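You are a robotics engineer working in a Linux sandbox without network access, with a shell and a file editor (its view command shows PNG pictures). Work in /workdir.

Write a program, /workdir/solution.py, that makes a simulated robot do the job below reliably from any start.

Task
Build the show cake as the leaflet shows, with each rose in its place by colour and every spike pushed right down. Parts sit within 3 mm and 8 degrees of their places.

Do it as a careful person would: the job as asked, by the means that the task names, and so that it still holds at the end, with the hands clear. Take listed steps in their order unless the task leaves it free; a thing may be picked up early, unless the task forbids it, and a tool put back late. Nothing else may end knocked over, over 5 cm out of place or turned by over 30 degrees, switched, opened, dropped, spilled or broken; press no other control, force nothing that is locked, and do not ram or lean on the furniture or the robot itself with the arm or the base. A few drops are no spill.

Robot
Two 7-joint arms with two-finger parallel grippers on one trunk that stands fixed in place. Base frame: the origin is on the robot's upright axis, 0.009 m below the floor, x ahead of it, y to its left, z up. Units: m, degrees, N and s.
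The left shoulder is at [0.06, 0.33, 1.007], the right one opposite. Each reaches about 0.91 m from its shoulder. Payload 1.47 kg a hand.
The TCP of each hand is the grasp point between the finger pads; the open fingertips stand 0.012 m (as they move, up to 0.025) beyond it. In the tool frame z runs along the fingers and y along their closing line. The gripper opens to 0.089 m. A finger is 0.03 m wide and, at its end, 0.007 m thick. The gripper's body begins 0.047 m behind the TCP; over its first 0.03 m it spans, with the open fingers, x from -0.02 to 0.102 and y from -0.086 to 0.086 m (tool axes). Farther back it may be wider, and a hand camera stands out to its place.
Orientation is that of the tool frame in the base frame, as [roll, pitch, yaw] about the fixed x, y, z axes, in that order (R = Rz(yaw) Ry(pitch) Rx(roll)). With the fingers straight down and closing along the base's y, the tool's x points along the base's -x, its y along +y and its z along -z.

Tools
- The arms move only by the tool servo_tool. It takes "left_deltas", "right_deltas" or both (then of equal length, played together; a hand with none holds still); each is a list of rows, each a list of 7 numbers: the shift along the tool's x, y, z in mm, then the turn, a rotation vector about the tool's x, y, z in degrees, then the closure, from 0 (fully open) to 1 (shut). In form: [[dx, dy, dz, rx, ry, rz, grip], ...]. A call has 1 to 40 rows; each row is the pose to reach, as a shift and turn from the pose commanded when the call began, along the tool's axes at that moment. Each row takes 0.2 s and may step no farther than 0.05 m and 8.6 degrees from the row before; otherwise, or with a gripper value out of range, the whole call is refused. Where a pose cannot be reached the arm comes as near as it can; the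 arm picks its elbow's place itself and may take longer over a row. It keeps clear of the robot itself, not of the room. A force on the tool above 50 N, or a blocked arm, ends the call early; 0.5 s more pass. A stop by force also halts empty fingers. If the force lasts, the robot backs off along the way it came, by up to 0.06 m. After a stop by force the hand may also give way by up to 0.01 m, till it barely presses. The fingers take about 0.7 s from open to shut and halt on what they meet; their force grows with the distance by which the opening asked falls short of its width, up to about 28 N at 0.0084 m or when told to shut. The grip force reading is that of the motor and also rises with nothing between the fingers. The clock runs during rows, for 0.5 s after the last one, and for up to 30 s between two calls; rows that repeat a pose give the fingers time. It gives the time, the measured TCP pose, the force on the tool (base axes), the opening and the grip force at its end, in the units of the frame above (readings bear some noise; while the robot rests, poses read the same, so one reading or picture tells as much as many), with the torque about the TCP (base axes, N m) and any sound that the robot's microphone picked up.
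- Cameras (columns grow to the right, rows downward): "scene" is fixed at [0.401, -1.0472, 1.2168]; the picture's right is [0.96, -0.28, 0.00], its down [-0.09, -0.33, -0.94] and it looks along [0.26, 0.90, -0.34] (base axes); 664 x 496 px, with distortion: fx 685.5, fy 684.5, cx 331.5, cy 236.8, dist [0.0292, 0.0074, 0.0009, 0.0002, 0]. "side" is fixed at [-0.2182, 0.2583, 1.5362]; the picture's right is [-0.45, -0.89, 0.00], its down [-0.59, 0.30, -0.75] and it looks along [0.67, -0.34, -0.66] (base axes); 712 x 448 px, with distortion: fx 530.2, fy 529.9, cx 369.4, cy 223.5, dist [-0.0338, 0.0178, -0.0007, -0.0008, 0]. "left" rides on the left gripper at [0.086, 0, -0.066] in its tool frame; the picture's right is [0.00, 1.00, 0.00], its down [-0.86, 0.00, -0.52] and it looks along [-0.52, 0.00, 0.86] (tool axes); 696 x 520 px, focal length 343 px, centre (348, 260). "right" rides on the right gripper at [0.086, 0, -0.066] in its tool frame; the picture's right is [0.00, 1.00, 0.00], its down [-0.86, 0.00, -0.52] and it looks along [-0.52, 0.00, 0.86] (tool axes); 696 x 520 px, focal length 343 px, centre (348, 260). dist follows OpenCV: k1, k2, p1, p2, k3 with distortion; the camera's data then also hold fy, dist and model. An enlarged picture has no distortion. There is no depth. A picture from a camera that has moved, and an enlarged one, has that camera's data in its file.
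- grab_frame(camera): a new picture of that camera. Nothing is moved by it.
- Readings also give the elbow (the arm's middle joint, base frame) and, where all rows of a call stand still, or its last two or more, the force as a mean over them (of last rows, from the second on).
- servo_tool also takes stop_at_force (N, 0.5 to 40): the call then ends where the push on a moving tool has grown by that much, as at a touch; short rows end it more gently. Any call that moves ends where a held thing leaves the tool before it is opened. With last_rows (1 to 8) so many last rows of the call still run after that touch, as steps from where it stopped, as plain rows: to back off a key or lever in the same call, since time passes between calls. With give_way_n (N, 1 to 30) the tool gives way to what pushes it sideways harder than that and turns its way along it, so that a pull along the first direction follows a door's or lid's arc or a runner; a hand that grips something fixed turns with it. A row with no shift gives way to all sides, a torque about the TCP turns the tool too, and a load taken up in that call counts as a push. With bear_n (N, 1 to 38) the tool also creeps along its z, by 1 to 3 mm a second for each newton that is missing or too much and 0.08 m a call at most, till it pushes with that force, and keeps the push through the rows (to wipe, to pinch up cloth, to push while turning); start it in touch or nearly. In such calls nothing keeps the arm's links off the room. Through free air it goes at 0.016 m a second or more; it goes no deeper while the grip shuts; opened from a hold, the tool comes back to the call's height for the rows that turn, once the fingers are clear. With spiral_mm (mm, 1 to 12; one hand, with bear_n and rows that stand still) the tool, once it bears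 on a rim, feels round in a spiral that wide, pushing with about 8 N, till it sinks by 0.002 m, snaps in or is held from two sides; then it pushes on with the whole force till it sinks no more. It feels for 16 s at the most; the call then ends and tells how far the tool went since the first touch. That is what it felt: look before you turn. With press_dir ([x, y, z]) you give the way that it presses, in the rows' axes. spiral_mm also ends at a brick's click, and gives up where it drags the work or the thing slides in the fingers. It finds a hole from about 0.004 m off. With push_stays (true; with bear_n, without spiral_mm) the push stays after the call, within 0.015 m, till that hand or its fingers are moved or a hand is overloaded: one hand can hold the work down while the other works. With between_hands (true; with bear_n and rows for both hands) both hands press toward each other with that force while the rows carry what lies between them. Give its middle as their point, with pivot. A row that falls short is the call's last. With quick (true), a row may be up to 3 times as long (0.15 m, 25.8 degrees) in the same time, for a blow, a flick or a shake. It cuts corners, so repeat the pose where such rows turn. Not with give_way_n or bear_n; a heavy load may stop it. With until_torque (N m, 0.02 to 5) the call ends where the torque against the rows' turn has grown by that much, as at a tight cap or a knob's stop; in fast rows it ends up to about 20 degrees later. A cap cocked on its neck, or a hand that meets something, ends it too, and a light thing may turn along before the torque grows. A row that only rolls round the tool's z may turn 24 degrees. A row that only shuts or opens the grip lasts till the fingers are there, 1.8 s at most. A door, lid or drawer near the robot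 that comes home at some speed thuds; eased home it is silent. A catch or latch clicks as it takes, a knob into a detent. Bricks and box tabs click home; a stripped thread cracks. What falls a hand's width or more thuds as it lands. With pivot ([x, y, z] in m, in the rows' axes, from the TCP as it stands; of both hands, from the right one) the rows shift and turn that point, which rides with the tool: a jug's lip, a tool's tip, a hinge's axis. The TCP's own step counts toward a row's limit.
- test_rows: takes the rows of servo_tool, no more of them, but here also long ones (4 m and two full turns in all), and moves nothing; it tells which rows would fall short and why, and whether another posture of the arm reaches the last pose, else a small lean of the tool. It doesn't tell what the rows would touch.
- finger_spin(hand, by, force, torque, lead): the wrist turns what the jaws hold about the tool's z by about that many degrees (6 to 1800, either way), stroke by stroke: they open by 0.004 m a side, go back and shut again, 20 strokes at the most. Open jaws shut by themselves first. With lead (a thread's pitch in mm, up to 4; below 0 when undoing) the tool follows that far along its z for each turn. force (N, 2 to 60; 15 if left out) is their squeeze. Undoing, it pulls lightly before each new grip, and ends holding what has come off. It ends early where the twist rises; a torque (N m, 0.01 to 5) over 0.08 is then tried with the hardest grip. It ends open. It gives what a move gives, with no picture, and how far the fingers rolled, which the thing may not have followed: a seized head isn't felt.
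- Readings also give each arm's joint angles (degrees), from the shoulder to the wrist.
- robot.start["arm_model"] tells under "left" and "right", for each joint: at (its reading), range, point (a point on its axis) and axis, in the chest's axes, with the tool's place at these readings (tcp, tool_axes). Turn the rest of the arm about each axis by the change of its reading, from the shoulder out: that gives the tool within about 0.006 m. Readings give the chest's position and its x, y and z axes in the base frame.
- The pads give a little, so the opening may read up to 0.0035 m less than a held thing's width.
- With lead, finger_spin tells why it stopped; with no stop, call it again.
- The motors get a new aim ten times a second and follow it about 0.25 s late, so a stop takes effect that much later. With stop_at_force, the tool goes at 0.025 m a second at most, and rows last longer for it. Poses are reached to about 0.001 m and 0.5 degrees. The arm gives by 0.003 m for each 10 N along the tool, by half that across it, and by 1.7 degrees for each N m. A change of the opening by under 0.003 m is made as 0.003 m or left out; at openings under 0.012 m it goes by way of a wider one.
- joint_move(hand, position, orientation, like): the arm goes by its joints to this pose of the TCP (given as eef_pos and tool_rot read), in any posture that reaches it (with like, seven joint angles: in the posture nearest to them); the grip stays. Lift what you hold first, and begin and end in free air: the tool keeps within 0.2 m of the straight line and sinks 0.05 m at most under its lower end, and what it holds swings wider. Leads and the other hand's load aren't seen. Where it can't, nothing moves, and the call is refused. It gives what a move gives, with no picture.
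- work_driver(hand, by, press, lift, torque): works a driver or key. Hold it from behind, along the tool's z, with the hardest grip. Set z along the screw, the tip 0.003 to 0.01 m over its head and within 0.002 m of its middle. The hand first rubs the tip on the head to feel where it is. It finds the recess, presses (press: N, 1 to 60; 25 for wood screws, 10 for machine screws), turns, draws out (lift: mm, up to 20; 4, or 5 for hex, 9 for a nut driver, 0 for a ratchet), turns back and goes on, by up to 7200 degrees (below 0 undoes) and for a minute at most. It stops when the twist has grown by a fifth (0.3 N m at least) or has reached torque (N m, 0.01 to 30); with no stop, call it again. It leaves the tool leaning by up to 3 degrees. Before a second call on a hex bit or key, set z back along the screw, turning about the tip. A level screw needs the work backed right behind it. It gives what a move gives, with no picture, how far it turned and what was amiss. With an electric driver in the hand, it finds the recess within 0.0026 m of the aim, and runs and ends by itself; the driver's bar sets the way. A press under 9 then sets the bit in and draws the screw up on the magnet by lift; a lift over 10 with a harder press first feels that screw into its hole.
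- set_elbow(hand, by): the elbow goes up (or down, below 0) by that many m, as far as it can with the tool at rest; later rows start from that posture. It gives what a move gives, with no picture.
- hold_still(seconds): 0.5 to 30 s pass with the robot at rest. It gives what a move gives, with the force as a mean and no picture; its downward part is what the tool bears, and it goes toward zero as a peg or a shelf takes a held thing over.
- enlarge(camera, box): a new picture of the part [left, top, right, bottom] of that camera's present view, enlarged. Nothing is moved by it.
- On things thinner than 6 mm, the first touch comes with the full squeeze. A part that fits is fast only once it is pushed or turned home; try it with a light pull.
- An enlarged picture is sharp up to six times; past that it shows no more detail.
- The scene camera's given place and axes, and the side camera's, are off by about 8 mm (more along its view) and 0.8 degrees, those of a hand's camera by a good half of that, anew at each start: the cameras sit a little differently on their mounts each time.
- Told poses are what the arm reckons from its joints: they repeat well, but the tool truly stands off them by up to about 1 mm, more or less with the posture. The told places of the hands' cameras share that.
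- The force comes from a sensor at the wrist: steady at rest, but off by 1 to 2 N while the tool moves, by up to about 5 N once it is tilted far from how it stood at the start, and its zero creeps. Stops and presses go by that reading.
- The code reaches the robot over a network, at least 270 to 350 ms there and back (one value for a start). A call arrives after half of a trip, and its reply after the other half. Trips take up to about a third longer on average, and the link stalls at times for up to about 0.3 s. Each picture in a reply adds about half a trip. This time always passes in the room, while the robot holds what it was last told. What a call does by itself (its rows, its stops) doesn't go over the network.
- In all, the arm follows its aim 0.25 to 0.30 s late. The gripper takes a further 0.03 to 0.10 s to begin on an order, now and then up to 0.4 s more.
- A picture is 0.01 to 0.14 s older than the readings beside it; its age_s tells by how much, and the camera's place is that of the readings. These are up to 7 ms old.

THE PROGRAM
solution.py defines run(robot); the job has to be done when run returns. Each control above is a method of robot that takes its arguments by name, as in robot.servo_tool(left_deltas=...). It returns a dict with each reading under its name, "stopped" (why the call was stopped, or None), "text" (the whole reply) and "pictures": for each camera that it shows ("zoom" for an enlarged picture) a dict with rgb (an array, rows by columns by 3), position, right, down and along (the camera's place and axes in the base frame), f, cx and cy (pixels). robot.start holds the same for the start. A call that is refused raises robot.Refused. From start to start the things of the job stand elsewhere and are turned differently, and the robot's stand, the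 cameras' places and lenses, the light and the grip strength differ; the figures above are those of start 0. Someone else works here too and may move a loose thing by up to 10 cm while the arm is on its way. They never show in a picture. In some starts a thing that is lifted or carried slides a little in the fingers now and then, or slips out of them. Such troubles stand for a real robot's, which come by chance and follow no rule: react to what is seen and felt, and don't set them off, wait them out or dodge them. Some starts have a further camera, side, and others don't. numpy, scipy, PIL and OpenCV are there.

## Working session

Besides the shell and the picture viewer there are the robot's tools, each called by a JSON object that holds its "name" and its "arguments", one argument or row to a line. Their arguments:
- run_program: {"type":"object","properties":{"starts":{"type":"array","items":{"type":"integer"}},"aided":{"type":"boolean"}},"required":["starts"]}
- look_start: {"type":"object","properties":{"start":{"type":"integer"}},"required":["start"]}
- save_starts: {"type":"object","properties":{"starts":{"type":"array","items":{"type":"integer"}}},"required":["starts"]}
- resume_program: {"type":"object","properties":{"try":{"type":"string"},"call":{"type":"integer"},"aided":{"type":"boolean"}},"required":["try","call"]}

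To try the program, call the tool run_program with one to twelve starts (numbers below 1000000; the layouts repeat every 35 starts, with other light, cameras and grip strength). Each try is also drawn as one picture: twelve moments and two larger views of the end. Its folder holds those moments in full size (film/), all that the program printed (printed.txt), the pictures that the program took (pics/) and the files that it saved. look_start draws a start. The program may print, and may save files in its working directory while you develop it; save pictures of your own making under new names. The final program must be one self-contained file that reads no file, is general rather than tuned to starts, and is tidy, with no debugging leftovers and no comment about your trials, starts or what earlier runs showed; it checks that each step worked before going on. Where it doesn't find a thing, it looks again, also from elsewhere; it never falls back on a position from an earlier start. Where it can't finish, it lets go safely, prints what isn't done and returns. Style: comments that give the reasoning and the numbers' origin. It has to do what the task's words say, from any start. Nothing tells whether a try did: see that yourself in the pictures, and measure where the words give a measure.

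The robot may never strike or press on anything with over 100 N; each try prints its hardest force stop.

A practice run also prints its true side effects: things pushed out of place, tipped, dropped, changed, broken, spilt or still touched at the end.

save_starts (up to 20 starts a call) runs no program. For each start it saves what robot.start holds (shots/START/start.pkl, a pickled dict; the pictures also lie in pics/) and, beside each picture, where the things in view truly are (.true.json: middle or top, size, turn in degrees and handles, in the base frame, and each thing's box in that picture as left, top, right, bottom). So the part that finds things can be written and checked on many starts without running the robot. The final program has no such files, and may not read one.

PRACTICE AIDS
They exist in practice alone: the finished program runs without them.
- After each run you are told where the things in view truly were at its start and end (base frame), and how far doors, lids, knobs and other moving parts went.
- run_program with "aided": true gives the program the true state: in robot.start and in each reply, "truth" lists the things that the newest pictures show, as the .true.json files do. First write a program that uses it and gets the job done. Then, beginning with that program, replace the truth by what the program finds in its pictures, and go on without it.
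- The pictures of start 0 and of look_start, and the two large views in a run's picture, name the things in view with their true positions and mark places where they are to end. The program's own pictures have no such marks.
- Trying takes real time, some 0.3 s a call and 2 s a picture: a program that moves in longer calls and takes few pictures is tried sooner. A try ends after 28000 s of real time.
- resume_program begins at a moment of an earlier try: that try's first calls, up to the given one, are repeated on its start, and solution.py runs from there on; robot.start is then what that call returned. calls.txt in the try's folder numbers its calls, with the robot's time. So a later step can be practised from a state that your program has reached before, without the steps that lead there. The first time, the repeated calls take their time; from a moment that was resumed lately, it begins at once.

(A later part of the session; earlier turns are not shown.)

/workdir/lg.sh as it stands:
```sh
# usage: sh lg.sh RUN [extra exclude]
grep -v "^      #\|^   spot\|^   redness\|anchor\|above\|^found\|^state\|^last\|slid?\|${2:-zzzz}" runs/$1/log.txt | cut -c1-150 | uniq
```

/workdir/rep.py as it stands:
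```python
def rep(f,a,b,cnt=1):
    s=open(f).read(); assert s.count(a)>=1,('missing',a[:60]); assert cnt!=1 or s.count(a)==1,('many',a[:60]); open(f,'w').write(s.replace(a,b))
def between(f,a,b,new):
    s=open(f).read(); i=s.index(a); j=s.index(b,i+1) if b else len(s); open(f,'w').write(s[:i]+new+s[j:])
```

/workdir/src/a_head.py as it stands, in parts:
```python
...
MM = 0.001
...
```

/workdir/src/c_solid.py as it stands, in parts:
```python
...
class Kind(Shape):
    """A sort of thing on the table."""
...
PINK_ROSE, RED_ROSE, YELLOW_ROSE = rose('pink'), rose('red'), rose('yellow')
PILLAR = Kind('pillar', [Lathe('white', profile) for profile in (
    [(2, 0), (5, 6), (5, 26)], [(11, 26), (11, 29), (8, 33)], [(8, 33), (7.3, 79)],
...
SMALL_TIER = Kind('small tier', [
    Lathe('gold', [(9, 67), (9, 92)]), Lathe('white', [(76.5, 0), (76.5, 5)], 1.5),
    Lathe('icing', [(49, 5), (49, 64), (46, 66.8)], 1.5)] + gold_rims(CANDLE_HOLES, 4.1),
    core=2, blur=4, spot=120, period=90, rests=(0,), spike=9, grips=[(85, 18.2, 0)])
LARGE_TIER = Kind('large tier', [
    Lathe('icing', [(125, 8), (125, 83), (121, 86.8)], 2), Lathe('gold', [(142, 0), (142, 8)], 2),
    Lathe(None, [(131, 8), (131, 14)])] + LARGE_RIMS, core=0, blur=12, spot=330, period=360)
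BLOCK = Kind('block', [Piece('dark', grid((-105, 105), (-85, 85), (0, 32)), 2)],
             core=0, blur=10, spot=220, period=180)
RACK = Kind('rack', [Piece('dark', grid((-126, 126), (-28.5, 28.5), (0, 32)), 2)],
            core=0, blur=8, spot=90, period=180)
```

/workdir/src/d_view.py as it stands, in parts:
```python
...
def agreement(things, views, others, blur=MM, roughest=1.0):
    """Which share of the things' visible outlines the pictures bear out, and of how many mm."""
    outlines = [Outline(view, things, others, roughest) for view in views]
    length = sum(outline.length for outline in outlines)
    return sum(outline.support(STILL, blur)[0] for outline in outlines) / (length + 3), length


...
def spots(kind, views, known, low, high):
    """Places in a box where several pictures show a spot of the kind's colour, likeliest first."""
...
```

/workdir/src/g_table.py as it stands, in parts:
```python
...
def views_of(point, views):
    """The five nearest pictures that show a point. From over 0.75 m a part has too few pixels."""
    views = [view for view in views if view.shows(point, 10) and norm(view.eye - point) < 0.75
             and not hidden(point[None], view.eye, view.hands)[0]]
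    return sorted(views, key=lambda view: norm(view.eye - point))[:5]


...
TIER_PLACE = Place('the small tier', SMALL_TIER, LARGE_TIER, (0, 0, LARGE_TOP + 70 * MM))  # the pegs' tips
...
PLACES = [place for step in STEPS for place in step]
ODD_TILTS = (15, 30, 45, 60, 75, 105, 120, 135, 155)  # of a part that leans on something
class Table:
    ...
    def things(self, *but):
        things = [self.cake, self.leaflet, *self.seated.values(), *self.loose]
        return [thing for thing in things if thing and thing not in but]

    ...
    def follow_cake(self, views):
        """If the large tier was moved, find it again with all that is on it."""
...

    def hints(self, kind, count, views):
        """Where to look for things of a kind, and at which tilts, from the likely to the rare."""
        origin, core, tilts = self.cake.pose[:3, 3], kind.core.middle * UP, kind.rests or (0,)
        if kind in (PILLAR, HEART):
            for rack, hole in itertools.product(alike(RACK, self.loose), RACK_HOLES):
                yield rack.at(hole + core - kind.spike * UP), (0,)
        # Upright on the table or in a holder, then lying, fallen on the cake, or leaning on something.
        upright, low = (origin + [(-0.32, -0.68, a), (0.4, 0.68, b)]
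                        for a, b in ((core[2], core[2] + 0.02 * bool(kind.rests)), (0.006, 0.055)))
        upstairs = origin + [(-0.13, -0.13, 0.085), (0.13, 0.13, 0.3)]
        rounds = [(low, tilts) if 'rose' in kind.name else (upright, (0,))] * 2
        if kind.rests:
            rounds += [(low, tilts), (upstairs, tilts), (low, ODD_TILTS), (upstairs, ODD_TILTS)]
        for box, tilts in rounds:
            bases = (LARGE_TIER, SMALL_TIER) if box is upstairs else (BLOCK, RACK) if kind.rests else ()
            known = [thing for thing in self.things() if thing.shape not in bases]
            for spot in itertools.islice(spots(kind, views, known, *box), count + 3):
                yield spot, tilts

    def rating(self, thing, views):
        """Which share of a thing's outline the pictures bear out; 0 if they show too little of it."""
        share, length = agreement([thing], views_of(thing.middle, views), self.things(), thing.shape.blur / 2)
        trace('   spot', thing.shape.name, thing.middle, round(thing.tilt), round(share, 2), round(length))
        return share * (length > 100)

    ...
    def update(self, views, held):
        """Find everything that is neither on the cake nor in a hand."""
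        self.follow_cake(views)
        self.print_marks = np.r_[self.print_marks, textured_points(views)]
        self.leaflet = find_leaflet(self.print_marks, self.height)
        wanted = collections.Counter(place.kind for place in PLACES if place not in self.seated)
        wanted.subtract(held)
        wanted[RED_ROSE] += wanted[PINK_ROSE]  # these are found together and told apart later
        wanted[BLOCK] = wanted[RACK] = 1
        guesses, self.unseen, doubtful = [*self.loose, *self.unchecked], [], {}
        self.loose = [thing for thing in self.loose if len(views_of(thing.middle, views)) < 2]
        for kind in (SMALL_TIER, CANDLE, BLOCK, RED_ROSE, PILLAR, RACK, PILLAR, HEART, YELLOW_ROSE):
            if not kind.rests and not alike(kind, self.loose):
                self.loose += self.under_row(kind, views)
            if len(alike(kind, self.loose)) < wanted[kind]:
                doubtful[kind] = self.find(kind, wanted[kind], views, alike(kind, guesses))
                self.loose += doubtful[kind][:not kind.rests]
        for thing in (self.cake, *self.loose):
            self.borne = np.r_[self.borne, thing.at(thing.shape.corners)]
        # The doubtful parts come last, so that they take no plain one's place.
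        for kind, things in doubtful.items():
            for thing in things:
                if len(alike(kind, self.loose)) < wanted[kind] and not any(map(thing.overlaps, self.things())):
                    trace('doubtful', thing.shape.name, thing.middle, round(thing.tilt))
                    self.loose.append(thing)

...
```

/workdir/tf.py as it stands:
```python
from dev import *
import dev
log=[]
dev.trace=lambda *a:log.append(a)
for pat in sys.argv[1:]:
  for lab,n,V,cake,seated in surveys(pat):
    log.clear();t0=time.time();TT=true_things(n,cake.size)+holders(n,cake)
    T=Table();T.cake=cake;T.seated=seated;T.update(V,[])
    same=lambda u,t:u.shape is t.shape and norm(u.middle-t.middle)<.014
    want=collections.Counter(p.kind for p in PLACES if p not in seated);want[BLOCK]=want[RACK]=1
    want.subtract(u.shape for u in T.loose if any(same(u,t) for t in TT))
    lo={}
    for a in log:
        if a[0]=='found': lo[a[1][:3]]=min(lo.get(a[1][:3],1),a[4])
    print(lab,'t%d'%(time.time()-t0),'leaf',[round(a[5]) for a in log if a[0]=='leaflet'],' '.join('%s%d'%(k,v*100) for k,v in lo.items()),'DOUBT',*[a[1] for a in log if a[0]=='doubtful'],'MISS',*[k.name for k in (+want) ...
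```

View /workdir/v/a.jpg

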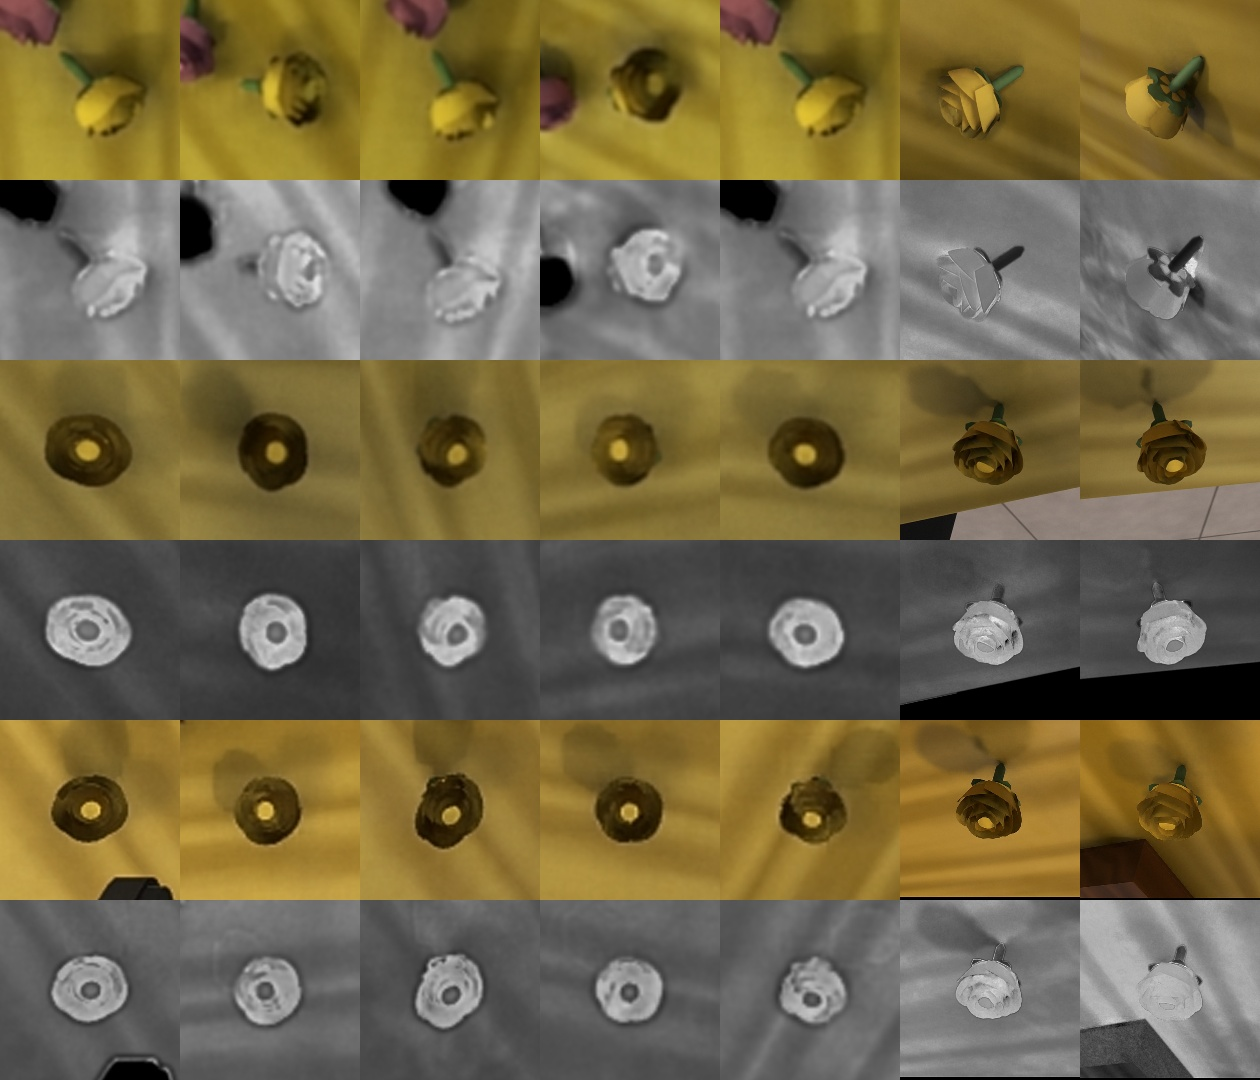

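```bash
cd /workdir && cat > e1.py <<'EOF'
from rep import *
f='src/c_solid.py'
rep(f,"PILLAR = Kind('pillar'","STALK = Kind('stalk', RED_ROSE.pieces, core=0, blur=3, spot=18)  # shows on wood of the petals' colour\nPILLAR = Kind('pillar'")
f='src/g_table.py'
between(f,"        # Upright on the table or in a holder","    def rating(",'''        # Boxes round the cake to look in: for things upright on the table or in a holder,
        # for lying ones, and for those that have fallen on the cake.
        upright, low = (origin + [(-0.32, -0.68, a), (0.4, 0.68, b)]
                        for a, b in ((core[2], core[2] + 0.02 * bool(kind.rests)), (0.006, 0.055)))
        upstairs = origin + [(-0.13, -0.13, 0.085), (0.13, 0.13, 0.3)]
        if 'rose' in kind.name:
            rounds = [(kind, low, tilts), (kind, low, tilts), (STALK, low, tilts)]
        else:
            rounds = [(kind, upright, (0,))] * 2 + [(kind, low, tilts)] * bool(kind.rests)
        if kind.rests:
            rounds.append((kind, upstairs, tilts))
        if kind.rests[1:]:
            rounds += [(kind, low, ODD_TILTS), (kind, upstairs, ODD_TILTS)]
        for mark, box, tilts in rounds:
            bases = (LARGE_TIER, SMALL_TIER) if box is upstairs else (BLOCK, RACK) if kind.rests else ()
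            known = [thing for thing in self.things() if thing.shape not in bases]
            for spot in itertools.islice(spots(mark, views, known, *box), count + 3):
                yield spot, tilts

''')
rep(f,'''    def hints(self''','''    def follow_small_tier(self, views):
        """If the small tier has left the pillars, it is to do again with all that was on it."""
        tier = self.seated.get(TIER_PLACE)
        if tier:
            share, length = agreement([tier], views_of(tier.middle, views), self.things(tier), 2 * MM)
            if share < 0.3 and length > 400:
                self.loose += [self.seated.pop(place) for place in PLACES[PLACES.index(TIER_PLACE):]
                               if place in self.seated]

    def hints(self''')
rep(f,"        self.follow_cake(views)\n","        self.follow_cake(views)\n        self.follow_small_tier(views)\n")
EOF
python3 e1.py; (timeout 500 python3 tf.py '028_*' > v/tf1.txt 2>&1 &) ; timeout 500 python3 tf.py '017_start44' '018_start75' > v/tf2.txt 2>&1; cat v/tf1.txt v/tf2.txt | cut -c1-200;  sh lg.sh 017_start44 | grep -B12 -A3 "SETB" | cut -c1-130
```

```text
028_start1056/d071 t15 leaf [23] sma75 can68 red78 pin75 pil83 hea71 yel97 DOUBT MISS EXTRA
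028_start1086/d071 t12 leaf [42] sma75 can61 red90 pin85 pil81 hea71 yel91 DOUBT MISS EXTRA
028_start1094/d073 t19 leaf [49] sma71 can57 pin76 red59 pil86 hea87 yel84 DOUBT MISS EXTRA
028_start1094/d428 t10 leaf [39] sma74 can63 hea85 DOUBT MISS EXTRA
028_start1099/d073 t18 leaf [70] sma81 can51 pin76 red72 pil78 hea82 yel81 DOUBT MISS EXTRA
028_start1126/d071 t19 leaf [28] sma80 can58 pin77 red86 pil86 hea70 yel95 DOUBT MISS EXTRA
028_start1128/d071 t17 leaf [44] sma68 can59 pin79 red72 pil73 hea76 yel94 DOUBT MISS EXTRA
028_start1128/d114 t16 leaf [28] sma71 can63 pin65 red80 pil74 hea75 yel93 DOUBT MISS pink rose EXTRA ('pink rose', array([ 0.779, -0.338,  0.753]))
028_start1172/d077 t40 leaf [67] sma79 can52 red57 pin84 pil82 hea61 DOUBT pink rose yellow rose MISS yellow rose EXTRA ('yellow rose', array([0.626, 0.122, 0.724]))
028_start1172/d264 t13 leaf [42] sma80 can62 pil76 hea61 yel66 DOUBT MISS EXTRA
028_start86/d071 t15 leaf [50] sma78 can55 pin81 red87 pil82 hea76 yel89 DOUBT MISS EXTRA
028_start86/d114 t12 leaf [45] sma79 can57 red78 pin57 pil85 hea81 yel90 DOUBT MISS pink rose EXTRA ('pink rose', array([ 0.411, -0.212,  0.742]))
017_start44/d071 t17 leaf [20] sma72 can70 red59 pin73 pil83 hea78 yel87 DOUBT MISS EXTRA
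017_start44/d473 t38 leaf [44] can71 hea78 DOUBT MISS small tier EXTRA
017_start44/d507 t42 leaf [258] sma76 can72 hea77 DOUBT MISS small tier EXTRA ('small tier', array([0.579, 0.022, 0.936]))
018_start75/d071 t52 leaf [53] sma82 can46 red78 pin87 pil82 hea86 yel96 DOUBT candle MISS EXTRA
018_start75/d101 t25 leaf [34] rac97 DOUBT MISS candle EXTRA
018_start75/d105 t28 leaf [56] rac92 DOUBT candle MISS candle EXTRA ('candle', array([0.533, 0.043, 0.988]))
018_start75/d109 t24 leaf [43]  DOUBT MISS candle EXTRA
018_start75/d113 t22 leaf [38] rac86 DOUBT MISS candle EXTRA
018_start75/d116 t5 leaf [22] can69 rac94 DOUBT MISS candle EXTRA ('candle', array([ 0.765, -0.095,  0.743]))
018_start75/d118 t11 leaf [31] sma84 can54 red73 pin86 pil84 hea92 yel95 DOUBT MISS red rose EXTRA ('red rose', array([ 0.433, -0.184,  0.75 ]))
018_start75/d121 t23 leaf [48] rac97 DOUBT MISS candle EXTRA
018_start75/d125 t19 leaf [56] rac87 DOUBT MISS candle EXTRA
018_start75/d321 t11 leaf [49] sma82 can50 pil74 rac86 hea90 DOUBT MISS pillar EXTRA ('pillar', array([0.575, 0.051, 0.85 ]))
018_start75/d523 t8 leaf [33] can52 hea51 DOUBT MISS heart EXTRA ('heart', array([ 0.517, -0.006,  0.954]))
018_start75/d565 t18 leaf [45] can58 hea58 DOUBT MISS heart EXTRA ('heart', array([0.632, 0.1  , 0.748]))
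018_start75/d607 t7 leaf [37] can45 rac97 hea63 DOUBT MISS heart EXTRA ('heart', array([0.694, 0.397, 0.729]))
018_start75/d696 t26 leaf [45] can48 rac96 DOUBT candle MISS candle EXTRA ('candle', array([0.509, 0.019, 1.017]))
018_start75/d734 t25 leaf [42] can54 rac88 DOUBT MISS candle EXTRA
018_start75/d901 t21 leaf [42]  DOUBT candle MISS candle EXTRA ('candle', array([ 0.548, -0.037,  1.012]))
018_start75/d939 t23 leaf [43] rac91 DOUBT MISS candle EXTRA
018_start75/d976 t25 leaf [33] rac96 DOUBT candle MISS candle EXTRA ('candle', array([0.578, 0.034, 1.035]))
held @383 pillar l:0.74/164 r:0.61/117 r:0.81/162 [-0.2 -0.9 0.7] 0.39 -0.00
   depth 26.94 of 28.21 [-0.3 -0.4] [-0.2 0.4 2.8]
lost @391 pillar r:0.44/82
check @397 pillar l:0.75/140 r:0.89/179 r:0.72/174 [0.3 0.0 -0.5] 0.42 0.00
inspect @406 small tier l:0.73/434 l:0.75/437 [0.1 -1.1 -4.4] 0.18 0.51
plan the small tier left [0.446 0.322 0.781] tilt0 cost 0.10 beta0 lean0 open 30.04
lost @417 small tier l:0.52/96
gone? 0.75 290.35
held @432 small tier r:0.61/326 r:0.58/334 r:0.56/360 r:0.71/371 [0.4 0.9 0.1] 0.78 0.50
   depth 9.17 of 10.42 [0.0 -0.5] [0.0 -0.1 -0.7]
lost @438 small tier l:0.66/100
gone? 0.24 1276.58
SETBACK the cake is not where it was seen
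cake 0.39
cake moved? [-0.0 -0.0 -0.0 -0.2] 0.39
leaflet [0.800 0.056 0.733] 302 178.10 581.62 26.48
SETBACK the part for the small tier is nowhere to be seen
cake 0.42
cake moved? [-0.0 -0.0 0.0 0.0] 0.43
leaflet [0.800 0.056 0.733] 314 177.90 580.12 27.78
```

```bash
cd /workdir && ls && wc -l src/*.py exp/*.py && cat build.sh && cat src/a_head.py src/b_kin.py src/c_solid.py
```

```text
build.sh
crop.py
dev.py
e1.py
exp
hs.py
lg.sh
mont.py
o1.txt
o2.txt
old
pics
rep.py
resume.sh
runs
shots
solution.py
src
st.py
start0
t.py
t1.py
t2.py
t3.py
t4.py
t5.py
tf.py
truth.py
v
   110 src/a_head.py
    84 src/b_kin.py
   251 src/c_solid.py
   292 src/d_view.py
   288 src/e_arm.py
   137 src/f_holes.py
   312 src/g_table.py
   151 src/h_plan.py
   517 src/i_job.py
    53 exp/base.py
    62 exp/dbg.py
    29 exp/e1.py
    20 exp/e2.py
    53 exp/e3.py
    75 exp/e4.py
    61 exp/e5.py
    26 exp/e6.py
    12 exp/inj.py
    18 exp/j1.py
    13 exp/x1.py
  2564 total
cat src/[a-z]_*.py exp/dbg.py > solution.py; python3 -c "import ast;ast.parse(open('solution.py').read())"; d=old/b$(date +%d%H%M%S); mkdir -p $d; cp src/*.py $d; date
"""Build the show cake of the leaflet."""
import collections
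import functools
import itertools

import cv2
import numpy as np
from scipy.optimize import least_squares
from scipy.spatial import ConvexHull
from scipy.spatial.transform import Rotation

MM = 0.001
UP = np.array([0.0, 0.0, 1.0])


class Setback(Exception):
    """A step did not work; the caller may try again or give up safely."""


class Refusal(Setback):
    """The robot did not take a call, and nothing moved."""


class Surprise(Setback):
    """Something is not where it was thought to be: the table needs a new look."""


# ---------------------------------------------------------------- geometry

def unit(v):
    v = np.asarray(v, float)
    return v / np.maximum(norm(v), 1e-12)[..., None]


def norm(v):
    return np.sqrt(np.einsum('...i,...i', v, v))


def frame(p=(0, 0, 0), axes=np.eye(3)):
    """A pose as a 4 x 4 matrix, or a stack of them."""
    pose = np.zeros(np.broadcast_shapes(np.shape(p)[:-1], np.shape(axes)[:-2]) + (4, 4))
    pose[..., :3, :3], pose[..., :3, 3], pose[..., 3, 3] = axes, p, 1
    return pose


def inverse(pose):
    return frame(-pose[:3, :3].T @ pose[:3, 3], pose[:3, :3].T)


def apply(pose, points):
    return np.asarray(points, float) @ pose[:3, :3].T + pose[:3, 3]


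def turn(axis, degrees):
    return twist(np.radians(degrees)[..., None] * np.eye(6)[3 + 'xyz'.index(axis)])


def twist(x):
    """The pose for six numbers: a shift and a rotation vector in radians."""
    return frame(x[..., :3], Rotation.from_rotvec(x[..., 3:]).as_matrix())


def shifted(pose, by):
    return frame(pose[..., :3, 3] + by, pose[..., :3, :3])


def heading(v):
    v = np.asarray(v)
    return np.degrees(np.arctan2(v[..., 1], v[..., 0]))


def direction(azimuth, tilt=90.0):
    """The unit vector that leans from upright by tilt, toward azimuth."""
    a, t = np.radians(azimuth), np.radians(tilt)
    return np.array([np.cos(a) * np.sin(t), np.sin(a) * np.sin(t), np.cos(t)])


def wrap(degrees, period=360.0):
    return (degrees + period / 2) % period - period / 2


def angle(a, b):
    return np.degrees(np.arccos(np.clip(np.sum(unit(a) * unit(b), -1), -1, 1)))


def along(p, axis):
    """The pose at p whose z is axis, reached from upright by the least turn."""
    hinge = np.cross(UP, axis)
    hinge = unit(hinge) if norm(hinge) > 1e-9 else np.array([1.0, 0, 0])
    return twist(np.r_[p, hinge * np.radians(angle(UP, axis))])


def ring(radius, azimuths, z=0.0):
    a = np.radians(np.asarray(azimuths, float))
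    return np.c_[radius * np.cos(a), radius * np.sin(a), np.full(len(a), z)]


def grid(*axes):
    return np.stack(np.meshgrid(*axes, indexing='ij'), -1).reshape(-1, len(axes))


def level(x):
    """The upright pose for x, y, z and a yaw."""
    return frame(x[:3]) @ turn('z', x[3])


def unlevel(pose):
    return np.r_[pose[:3, 3], heading(pose[:3, 0])]


# -------------------------------------------------------------- kinematics

class Chain:
    """One arm's joints, from the model in robot.start.

    The controller follows rows by local steps and can end with a flipped wrist,
    so postures are chosen here and handed to joint_move.
    """

    def __init__(self, start, side):
        model = start['arm_model'][side]
        chest = frame(start['chest position'], np.array(start['chest axes']).T)
        self.at = np.radians(model['at'])
        self.ends = np.array(model['range']).T
        # Stay off the joints' ends, and off the straight elbow at 23 degrees.
        self.low, self.high = np.radians(self.ends + [[8], [-8]])
        self.low[3] = np.radians(42)
        self.points = apply(chest, model['point'])
        self.axes = unit(np.array(model['axis']) @ chest[:3, :3].T)
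        tool_axes = Rotation.from_matrix(np.array(model['tool_axes']).T).as_matrix()
        self.tool = chest @ frame(model['tcp'], tool_axes)
        self.shoulder = self.points[0]
        self.mirror = np.sign(self.axes[0, 2])  # the odd joints of one arm count the other way
        self.cross = np.array([np.cross(np.eye(3), a) for a in self.axes])

    def forward(self, q):
        """Tool poses, joint places and joint axes for n postures."""
        q = np.atleast_2d(q)
        rot, shift = np.tile(np.eye(3), (len(q), 1, 1)), np.zeros((len(q), 3))
        points, axes = [], []
        for d, point, axis, k in zip((q - self.at).T, self.points, self.axes, self.cross):
            points.append(rot @ point + shift)
            axes.append(rot @ axis)
            d = d[:, None, None]
            rot = rot @ (np.eye(3) + np.sin(d) * k + (1 - np.cos(d)) * (k @ k))
            shift = points[-1] - rot @ point
        moved = np.tile(np.eye(4), (len(q), 1, 1))
        moved[:, :3, :3], moved[:, :3, 3] = rot, shift
        return moved @ self.tool, np.stack(points, 1), np.stack(axes, 1)

    def natural(self, poses):
        """Elbow-up first guesses: the arm in the upright plane through the wrist."""
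        out = heading(poses[:, :3, 3] - 0.1 * poses[:, :3, 2] - self.shoulder)
        x, z = poses[:, :3, 0], poses[:, :3, 2]
        level_x = x + (z - UP) * (x[:, 2] / np.maximum(1 - z[:, 2], 1e-6))[:, None]
        q = np.tile(np.radians([0.0, 5, 0, 100, 0, 70, 0]), (len(poses), 1))
        q[:, 0] = self.mirror * np.radians(out)
        q[:, 6] = self.mirror * np.radians(wrap(out - heading(level_x)))
        return q

    def solve(self, poses, seed=None):
        """Postures for n tool poses by damped least squares, and which of them arrive."""
        poses = np.asarray(poses).reshape(-1, 4, 4)
        q = self.natural(poses) if seed is None else np.broadcast_to(seed, (len(poses), 7))
        rounds = 40 if seed is None else 16
        for i in range(rounds + 1):
            q = np.clip(q, self.low, self.high)
            now, points, axes = self.forward(q)
            rot = poses[:, :3, :3] @ now[:, :3, :3].transpose(0, 2, 1)
            error = np.c_[poses[:, :3, 3] - now[:, :3, 3],
                          0.3 * Rotation.from_matrix(rot).as_rotvec()]
            if i == rounds:
                return q, norm(error) < 0.7 * MM
            jac = np.concatenate([np.cross(axes, now[:, None, :3, 3] - points), 0.3 * axes], 2)
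            # The spare joint is used to keep the upper arm and the forearm untwisted.
            wish = -q * [0, 0, 0.3, 0, 0.1, 0, 0] * (seed is None and i < rounds - 12)
            free = np.ones_like(q)
            for _ in range(2):  # the second pass leaves out joints that push on an end
                j = jac * free[:, :, None]
                jt = j.transpose(0, 2, 1)
                rest = error[:, :, None] - jt @ wish[:, :, None]
                step = wish * free + (j @ np.linalg.solve(jt @ j + 1e-4 * np.eye(6), rest))[:, :, 0]
                free = 1.0 * ~((q <= self.low) & (step < 0) | (q >= self.high) & (step > 0))
            q = q + step / np.maximum(1, np.abs(step).max(1, keepdims=True) / 0.35)

    def strain(self, q):
        """How awkward postures are: 0 at ease, about 1 near an end or stretched."""
        d = np.degrees(np.atleast_2d(q))
        room = np.minimum(d - self.ends[0], self.ends[1] - d)
        return (np.sum(np.clip((25 - room) / 20, 0, None) ** 2, 1) * 0.5
                + np.clip((62 - d[:, 3]) / 20, 0, None) ** 2
                + (d[:, 2] / 90) ** 2 + (d[:, 4] / 150) ** 2)


# ------------------------------------------------------------------ solids
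# An obstacle is anything that, called with points, gives their distances from it.

def rod(a, b, radius):
    def distance(p):
        t = np.clip((p - a) @ (b - a) / max((b - a) @ (b - a), 1e-12), 0, 1)
        return norm(p - a - t[..., None] * (b - a)) - radius
    return distance


def floor_at(height):
    return lambda p: p[..., 2] - height


def padded(obstacle, by):
    return lambda p: obstacle(p) - by


def clearance(obstacles, centres, radii):
    """The least gap between the obstacles and each of n sets of balls."""
    return np.min([(obstacle(centres) - radii).min(-1) for obstacle in obstacles], 0, initial=1)


def placed(poses, balls):
    """Balls (x, y, z, radius) carried to each of n poses, as clearance takes them."""
    poses = np.asarray(poses).reshape(-1, 4, 4)
    return balls[:, :3] @ poses[:, :3, :3].transpose(0, 2, 1) + poses[:, None, :3, 3], balls[:, 3]


class Piece:
    """A convex lump of one colour, given in mm. The true outline strays from it by rough."""

    def __init__(self, colour, corners, rough=0.0):
        hull = ConvexHull(np.asarray(corners) * MM)
        planes = np.unique(hull.equations.round(7), axis=0)
        self.colour, self.rough, self.corners = colour, rough * MM, hull.points[hull.vertices]
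        self.normals, self.offsets = planes[:, :3], planes[:, 3]
        self.half = np.ptp(self.corners, axis=0) / 2
        self.middle = self.corners.min(0) + self.half
        self.radius = norm(self.corners - self.middle).max()

    def distance(self, points):
        return (points @ self.normals.T + self.offsets).max(-1)

    def exits(self, points, rays, margin):
        """How far on from each point its line leaves the piece; -inf where it misses it."""
        slopes = rays @ self.normals.T + 1e-12
        t = (margin - points @ self.normals.T - self.offsets) / slopes
        enter, leave = np.where(slopes < 0, t, -9).max(1), np.where(slopes > 0, t, 9).min(1)
        return np.where(enter < leave, leave, -np.inf)


class Lathe(Piece):
    """A round piece, from (radius, height) pairs."""

    def __init__(self, colour, profile, rough=0.0, at=(0, 0, 0)):
        azimuths = np.arange(0, 360, 20 if max(profile)[0] < 20 else 7.5)
        super().__init__(colour, np.concatenate([ring(r, azimuths, z) for r, z in profile]) + at, rough)

    def distance(self, points):
        p = points - self.middle
        out, up = norm(p[:, :2]) - self.half[0], np.abs(p[:, 2]) - self.half[2]
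        return np.where((out > 0) & (up > 0), np.hypot(out, up), np.maximum(out, up))


class Shape:
    """Pieces that make one rigid body."""

    def __init__(self, pieces):
        self.pieces = pieces
        self.corners = np.concatenate([piece.corners for piece in pieces])
        self.middle = (self.corners.min(0) + self.corners.max(0)) / 2
        self.radius = norm(self.corners - self.middle).max()
        self.bounds = np.array([(*piece.middle, piece.radius) for piece in pieces])


class Thing:
    """A shape at a pose, enlarged by a factor. It serves as an obstacle too."""

    def __init__(self, shape, pose, size=1.0):
        self.shape, self.pose, self.size = shape, pose, size

    def at(self, points):
        return apply(self.pose, self.size * np.asarray(points))

    def local(self, points):
        return (points - self.pose[:3, 3]) @ self.pose[:3, :3] / self.size

    def posed(self, pose):
        return Thing(self.shape, pose, self.size)

    @property
    def middle(self):
        return self.at(self.shape.middle)

    @property
    def tilt(self):
        return angle(self.pose[:3, 2], UP)

    @property
    def foot(self):
        return self.at(self.shape.corners)[:, 2].min()

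    def overlaps(self, other):
        if not self.shape.rests:  # a holder has parts over it, but nothing in it
            inner = self.at(self.shape.middle + 0.6 * (self.shape.corners - self.shape.middle))
            return min(self(other.middle[None])[0], other(inner).min()) < -5 * MM
        return other(self.at(self.shape.core.middle * UP)[None])[0] < 2.5 * MM

    def balls(self):
        """Its corners and its axis as small balls, for when it is carried."""
        corners = self.shape.corners
        points = np.r_[corners[::3], np.linspace(0, corners[:, 2].max(), 9)[:, None] * UP]
        return np.c_[self.at(points), np.full(len(points), 2 * MM)]

    def __call__(self, points):
        distances = norm(points - self.middle) - self.size * self.shape.radius
        near = distances < 0.1
        if near.any():
            local = self.local(points[near])
            distances[near] = self.size * np.min([p.distance(local) for p in self.shape.pieces], 0)
        return distances

    def crossed(self, points, eye, margin=0.0):
        """For each piece on some lines of sight: which, and how far from their points they leave it."""
        local, eye, bounds = self.local(points), self.local(eye), self.shape.bounds
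        rays, to_middles = unit(eye - local), bounds[:, :3] - eye
        near = norm(to_middles) ** 2 - (rays @ to_middles.T) ** 2 < (bounds[:, 3] + margin) ** 2
        for i in np.flatnonzero(near.any(0)):
            lines, piece = np.flatnonzero(near[:, i]), self.shape.pieces[i]
            yield piece, lines, piece.exits(local[lines], rays[lines], margin)


# ----------------------------------------------------------------- gripper

FULL_OPENING = 0.089


def fingertip(opening):
    """How far the tips stand beyond the TCP: they swing on links of 55 mm."""
    return np.sqrt(0.055 ** 2 - (0.0355 - (FULL_OPENING - opening) / 2) ** 2) - 0.030


def finger_balls(opening):
    """Both fingers as balls: a plate 7 mm thick, backed by a rib up to 13 mm, then the links."""
    tip, y = fingertip(opening) / MM, opening / 2 / MM
    balls = [(x, y + 3.5, tip - 3.5, 3.5) for x in np.linspace(-11.5, 11.5, 6)]
    balls += [(x, y + 3.5, tip - z, 3.5) for x in (-11.5, 11.5) for z in range(8, 39, 5)]
    balls += [(x, y + 6.5, tip - z, 6.5) for x in (-3.5, 3.5) for z in (13, 19, 26, 33, 40)]
    balls += [(x, y + 9, tip - 48, 10) for x in (-5, 5)]
    balls += [(0, y + 9 + k * (30 - y) / 3, tip - 48 - 11 * k, 15) for k in (1, 2)]
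    balls += [(0, y + 28, tip - 66, 12), (0, 0.6 * y + 44, tip - 82, 16), (0, 0.3 * y + 44, tip - 100, 16)]
    balls = np.array(balls) * MM
    return np.r_[balls, balls * [1, -1, 1, 1]]


# Housing, plug, camera with its stalk and flange, as the cameras show them (mm, tool axes).
BODY_BALLS = MM * np.array(
    [(x, y, -61, 15) for x in (-12, 12) for y in (-38, -19, 0, 19, 38)]
    + [(0, y, -82, 33) for y in (-26, 0, 26)] + [(0, y, -112, 40) for y in (-18, 18)]
    + [(-46, 0, z, 22) for z in (-95, -120)] + [(90, 0, -73, 26)]
    + [(x, 0, z, 13) for x, z in ((74, -87), (61, -97), (48, -107))]
    + [(0, 0, -z, 55) for z in (150, 185, 220, 255)])


def hand_balls(*openings):
    return np.concatenate([*map(finger_balls, openings), BODY_BALLS])


@functools.lru_cache(None)
def hand_shape(opening_mm):
    """The hand as blocks, to tell what it hides."""
    tip, y = fingertip(opening_mm * MM) / MM, opening_mm / 2
    blocks = [grid((-half, half), (side * y, side * (y + thick)), (tip - top, tip - end))
              for side in (-1, 1) for half, thick, end, top in
              ((15, 7, 0, 40), (9, 13, 8, 40), (13, 20, 38, 60), (15, 45, 55, 85))]
    blocks += [grid((-25, 25), (-52, 52), (-70, -47)), grid((-40, 40), (-56, 56), (-260, -70))]
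    return Shape([Piece(None, corners) for corners in blocks])


# ------------------------------------------------------------------- parts
# All sizes were measured in the hand cameras' pictures. One factor, found anew at
# each start, enlarges them all. A part's origin is the tip of its spike or its foot.

class Kind(Shape):
    """A sort of thing on the table."""

    def __init__(self, name, pieces, core, blur, spot, period=0, rests=(), spike=0, grips=()):
        super().__init__(pieces)
        self.name = name
        self.core = pieces[core]  # the piece that is looked for first,
        self.blur = blur * MM  # in pictures blurred by this much,
        self.spot = spot * MM  # as a spot narrower than this
        self.period = period  # the turn after which it looks the same; 0 if it is round
        self.rests = rests  # the tilts at which it comes to rest; none if it only stands
        self.spike = spike * MM  # how deep it goes into its place
        self.grips = grips  # how to hold it: height and width (mm), and the turn of the jaws


def gold_rims(places, radius):
    return [Lathe('rim', [(radius, -0.1), (radius, 0.1)], at=place / MM) for place in places]


def rose(colour):
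    bloom = [(10.5, 21.5), (13, 27), (14.3, 33), (12, 38), (6, 40.5)]
    return Kind(f'{colour} rose', [
        Lathe('green', [(1, 0), (2.5, 3), (2.5, 20)]), Lathe('green', [(8, 19.8), (11, 21.5)], 1.5),
        Lathe('gold' if colour == 'yellow' else 'rosy', bloom, 1.5)],
        core=2, blur=4, spot=42, rests=(0, 61.5, 90, 138, 180), spike=20, grips=[(30, 29.5, 0)])


def heart_half(side):
    edge = [(0, 38), (2, 38), (19.3, 55), (22.7, 60), (24, 66), (23, 71), (19.5, 75), (16, 77.3),
            (11, 78), (5, 75.5), (0, 69)]
    return Piece('gold', [(side * x, y, z) for x, z in edge for y in (-2, 2)])


LARGE_TOP, SMALL_TOP, POST_TOP, PILLAR_CAP = 87 * MM, 67 * MM, 92 * MM, 87 * MM
ROSE_HOLES = ring(102 * MM, [-150, -120, -90, -60, -30], LARGE_TOP)
PILLAR_HOLES = ring(66 * MM, [45, 135, -135, -45], LARGE_TOP)
CANDLE_HOLES = ring(35 * MM, [0, 90, 180, -90], SMALL_TOP)
RACK_HOLES = grid(range(-100, 101, 50), [0], [32]) * MM
LARGE_RIMS = gold_rims(ROSE_HOLES, 4.1) + gold_rims(PILLAR_HOLES, 6.6)

PINK_ROSE, RED_ROSE, YELLOW_ROSE = rose('pink'), rose('red'), rose('yellow')
STALK = Kind('stalk', RED_ROSE.pieces, core=0, blur=3, spot=18)  # shows on wood of the petals' colour
PILLAR = Kind('pillar', [Lathe('white', profile) for profile in (
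    [(2, 0), (5, 6), (5, 26)], [(11, 26), (11, 29), (8, 33)], [(8, 33), (7.3, 79)],
    [(7.3, 79), (10, 83), (10, 87)], [(4, 87), (4, 91), (1.3, 96)])],
    core=2, blur=4, spot=32, rests=(0, 90), spike=26, grips=[(85, 21.5, 0)])
CANDLE = Kind('candle', [
    Lathe('white', [(1.2, 0), (2.5, 3), (2.5, 15.5)]), Lathe('white', [(6, 15.5), (7, 24)]),
    Lathe('orange', [(4, 24), (4, 72.5), (1.5, 76)], 0.5), Lathe(None, [(0.6, 76), (0.6, 80)])],
    core=2, blur=3, spot=16, rests=(0, 93), spike=15.5, grips=[(62, 8.2, 0), (44, 8.2, 0)])
HEART = Kind('heart', [
    heart_half(-1), heart_half(1), Lathe('gold', [(1, 0), (2.5, 3), (2.5, 22)]),
    Lathe('gold', [(7, 22), (7, 31), (2, 38)])],
    core=0, blur=3, spot=55, period=180, rests=(0, 96), spike=21, grips=[(64, 4, 0), (26, 14, 90)])
SMALL_TIER = Kind('small tier', [
    Lathe('gold', [(9, 67), (9, 92)]), Lathe('white', [(76.5, 0), (76.5, 5)], 1.5),
    Lathe('icing', [(49, 5), (49, 64), (46, 66.8)], 1.5)] + gold_rims(CANDLE_HOLES, 4.1),
    core=2, blur=4, spot=120, period=90, rests=(0,), spike=9, grips=[(85, 18.2, 0)])
LARGE_TIER = Kind('large tier', [
    Lathe('icing', [(125, 8), (125, 83), (121, 86.8)], 2), Lathe('gold', [(142, 0), (142, 8)], 2),
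    Lathe(None, [(131, 8), (131, 14)])] + LARGE_RIMS, core=0, blur=12, spot=330, period=360)
BLOCK = Kind('block', [Piece('dark', grid((-105, 105), (-85, 85), (0, 32)), 2)],
             core=0, blur=10, spot=220, period=180)
RACK = Kind('rack', [Piece('dark', grid((-126, 126), (-28.5, 28.5), (0, 32)), 2)],
            core=0, blur=8, spot=90, period=180)
```

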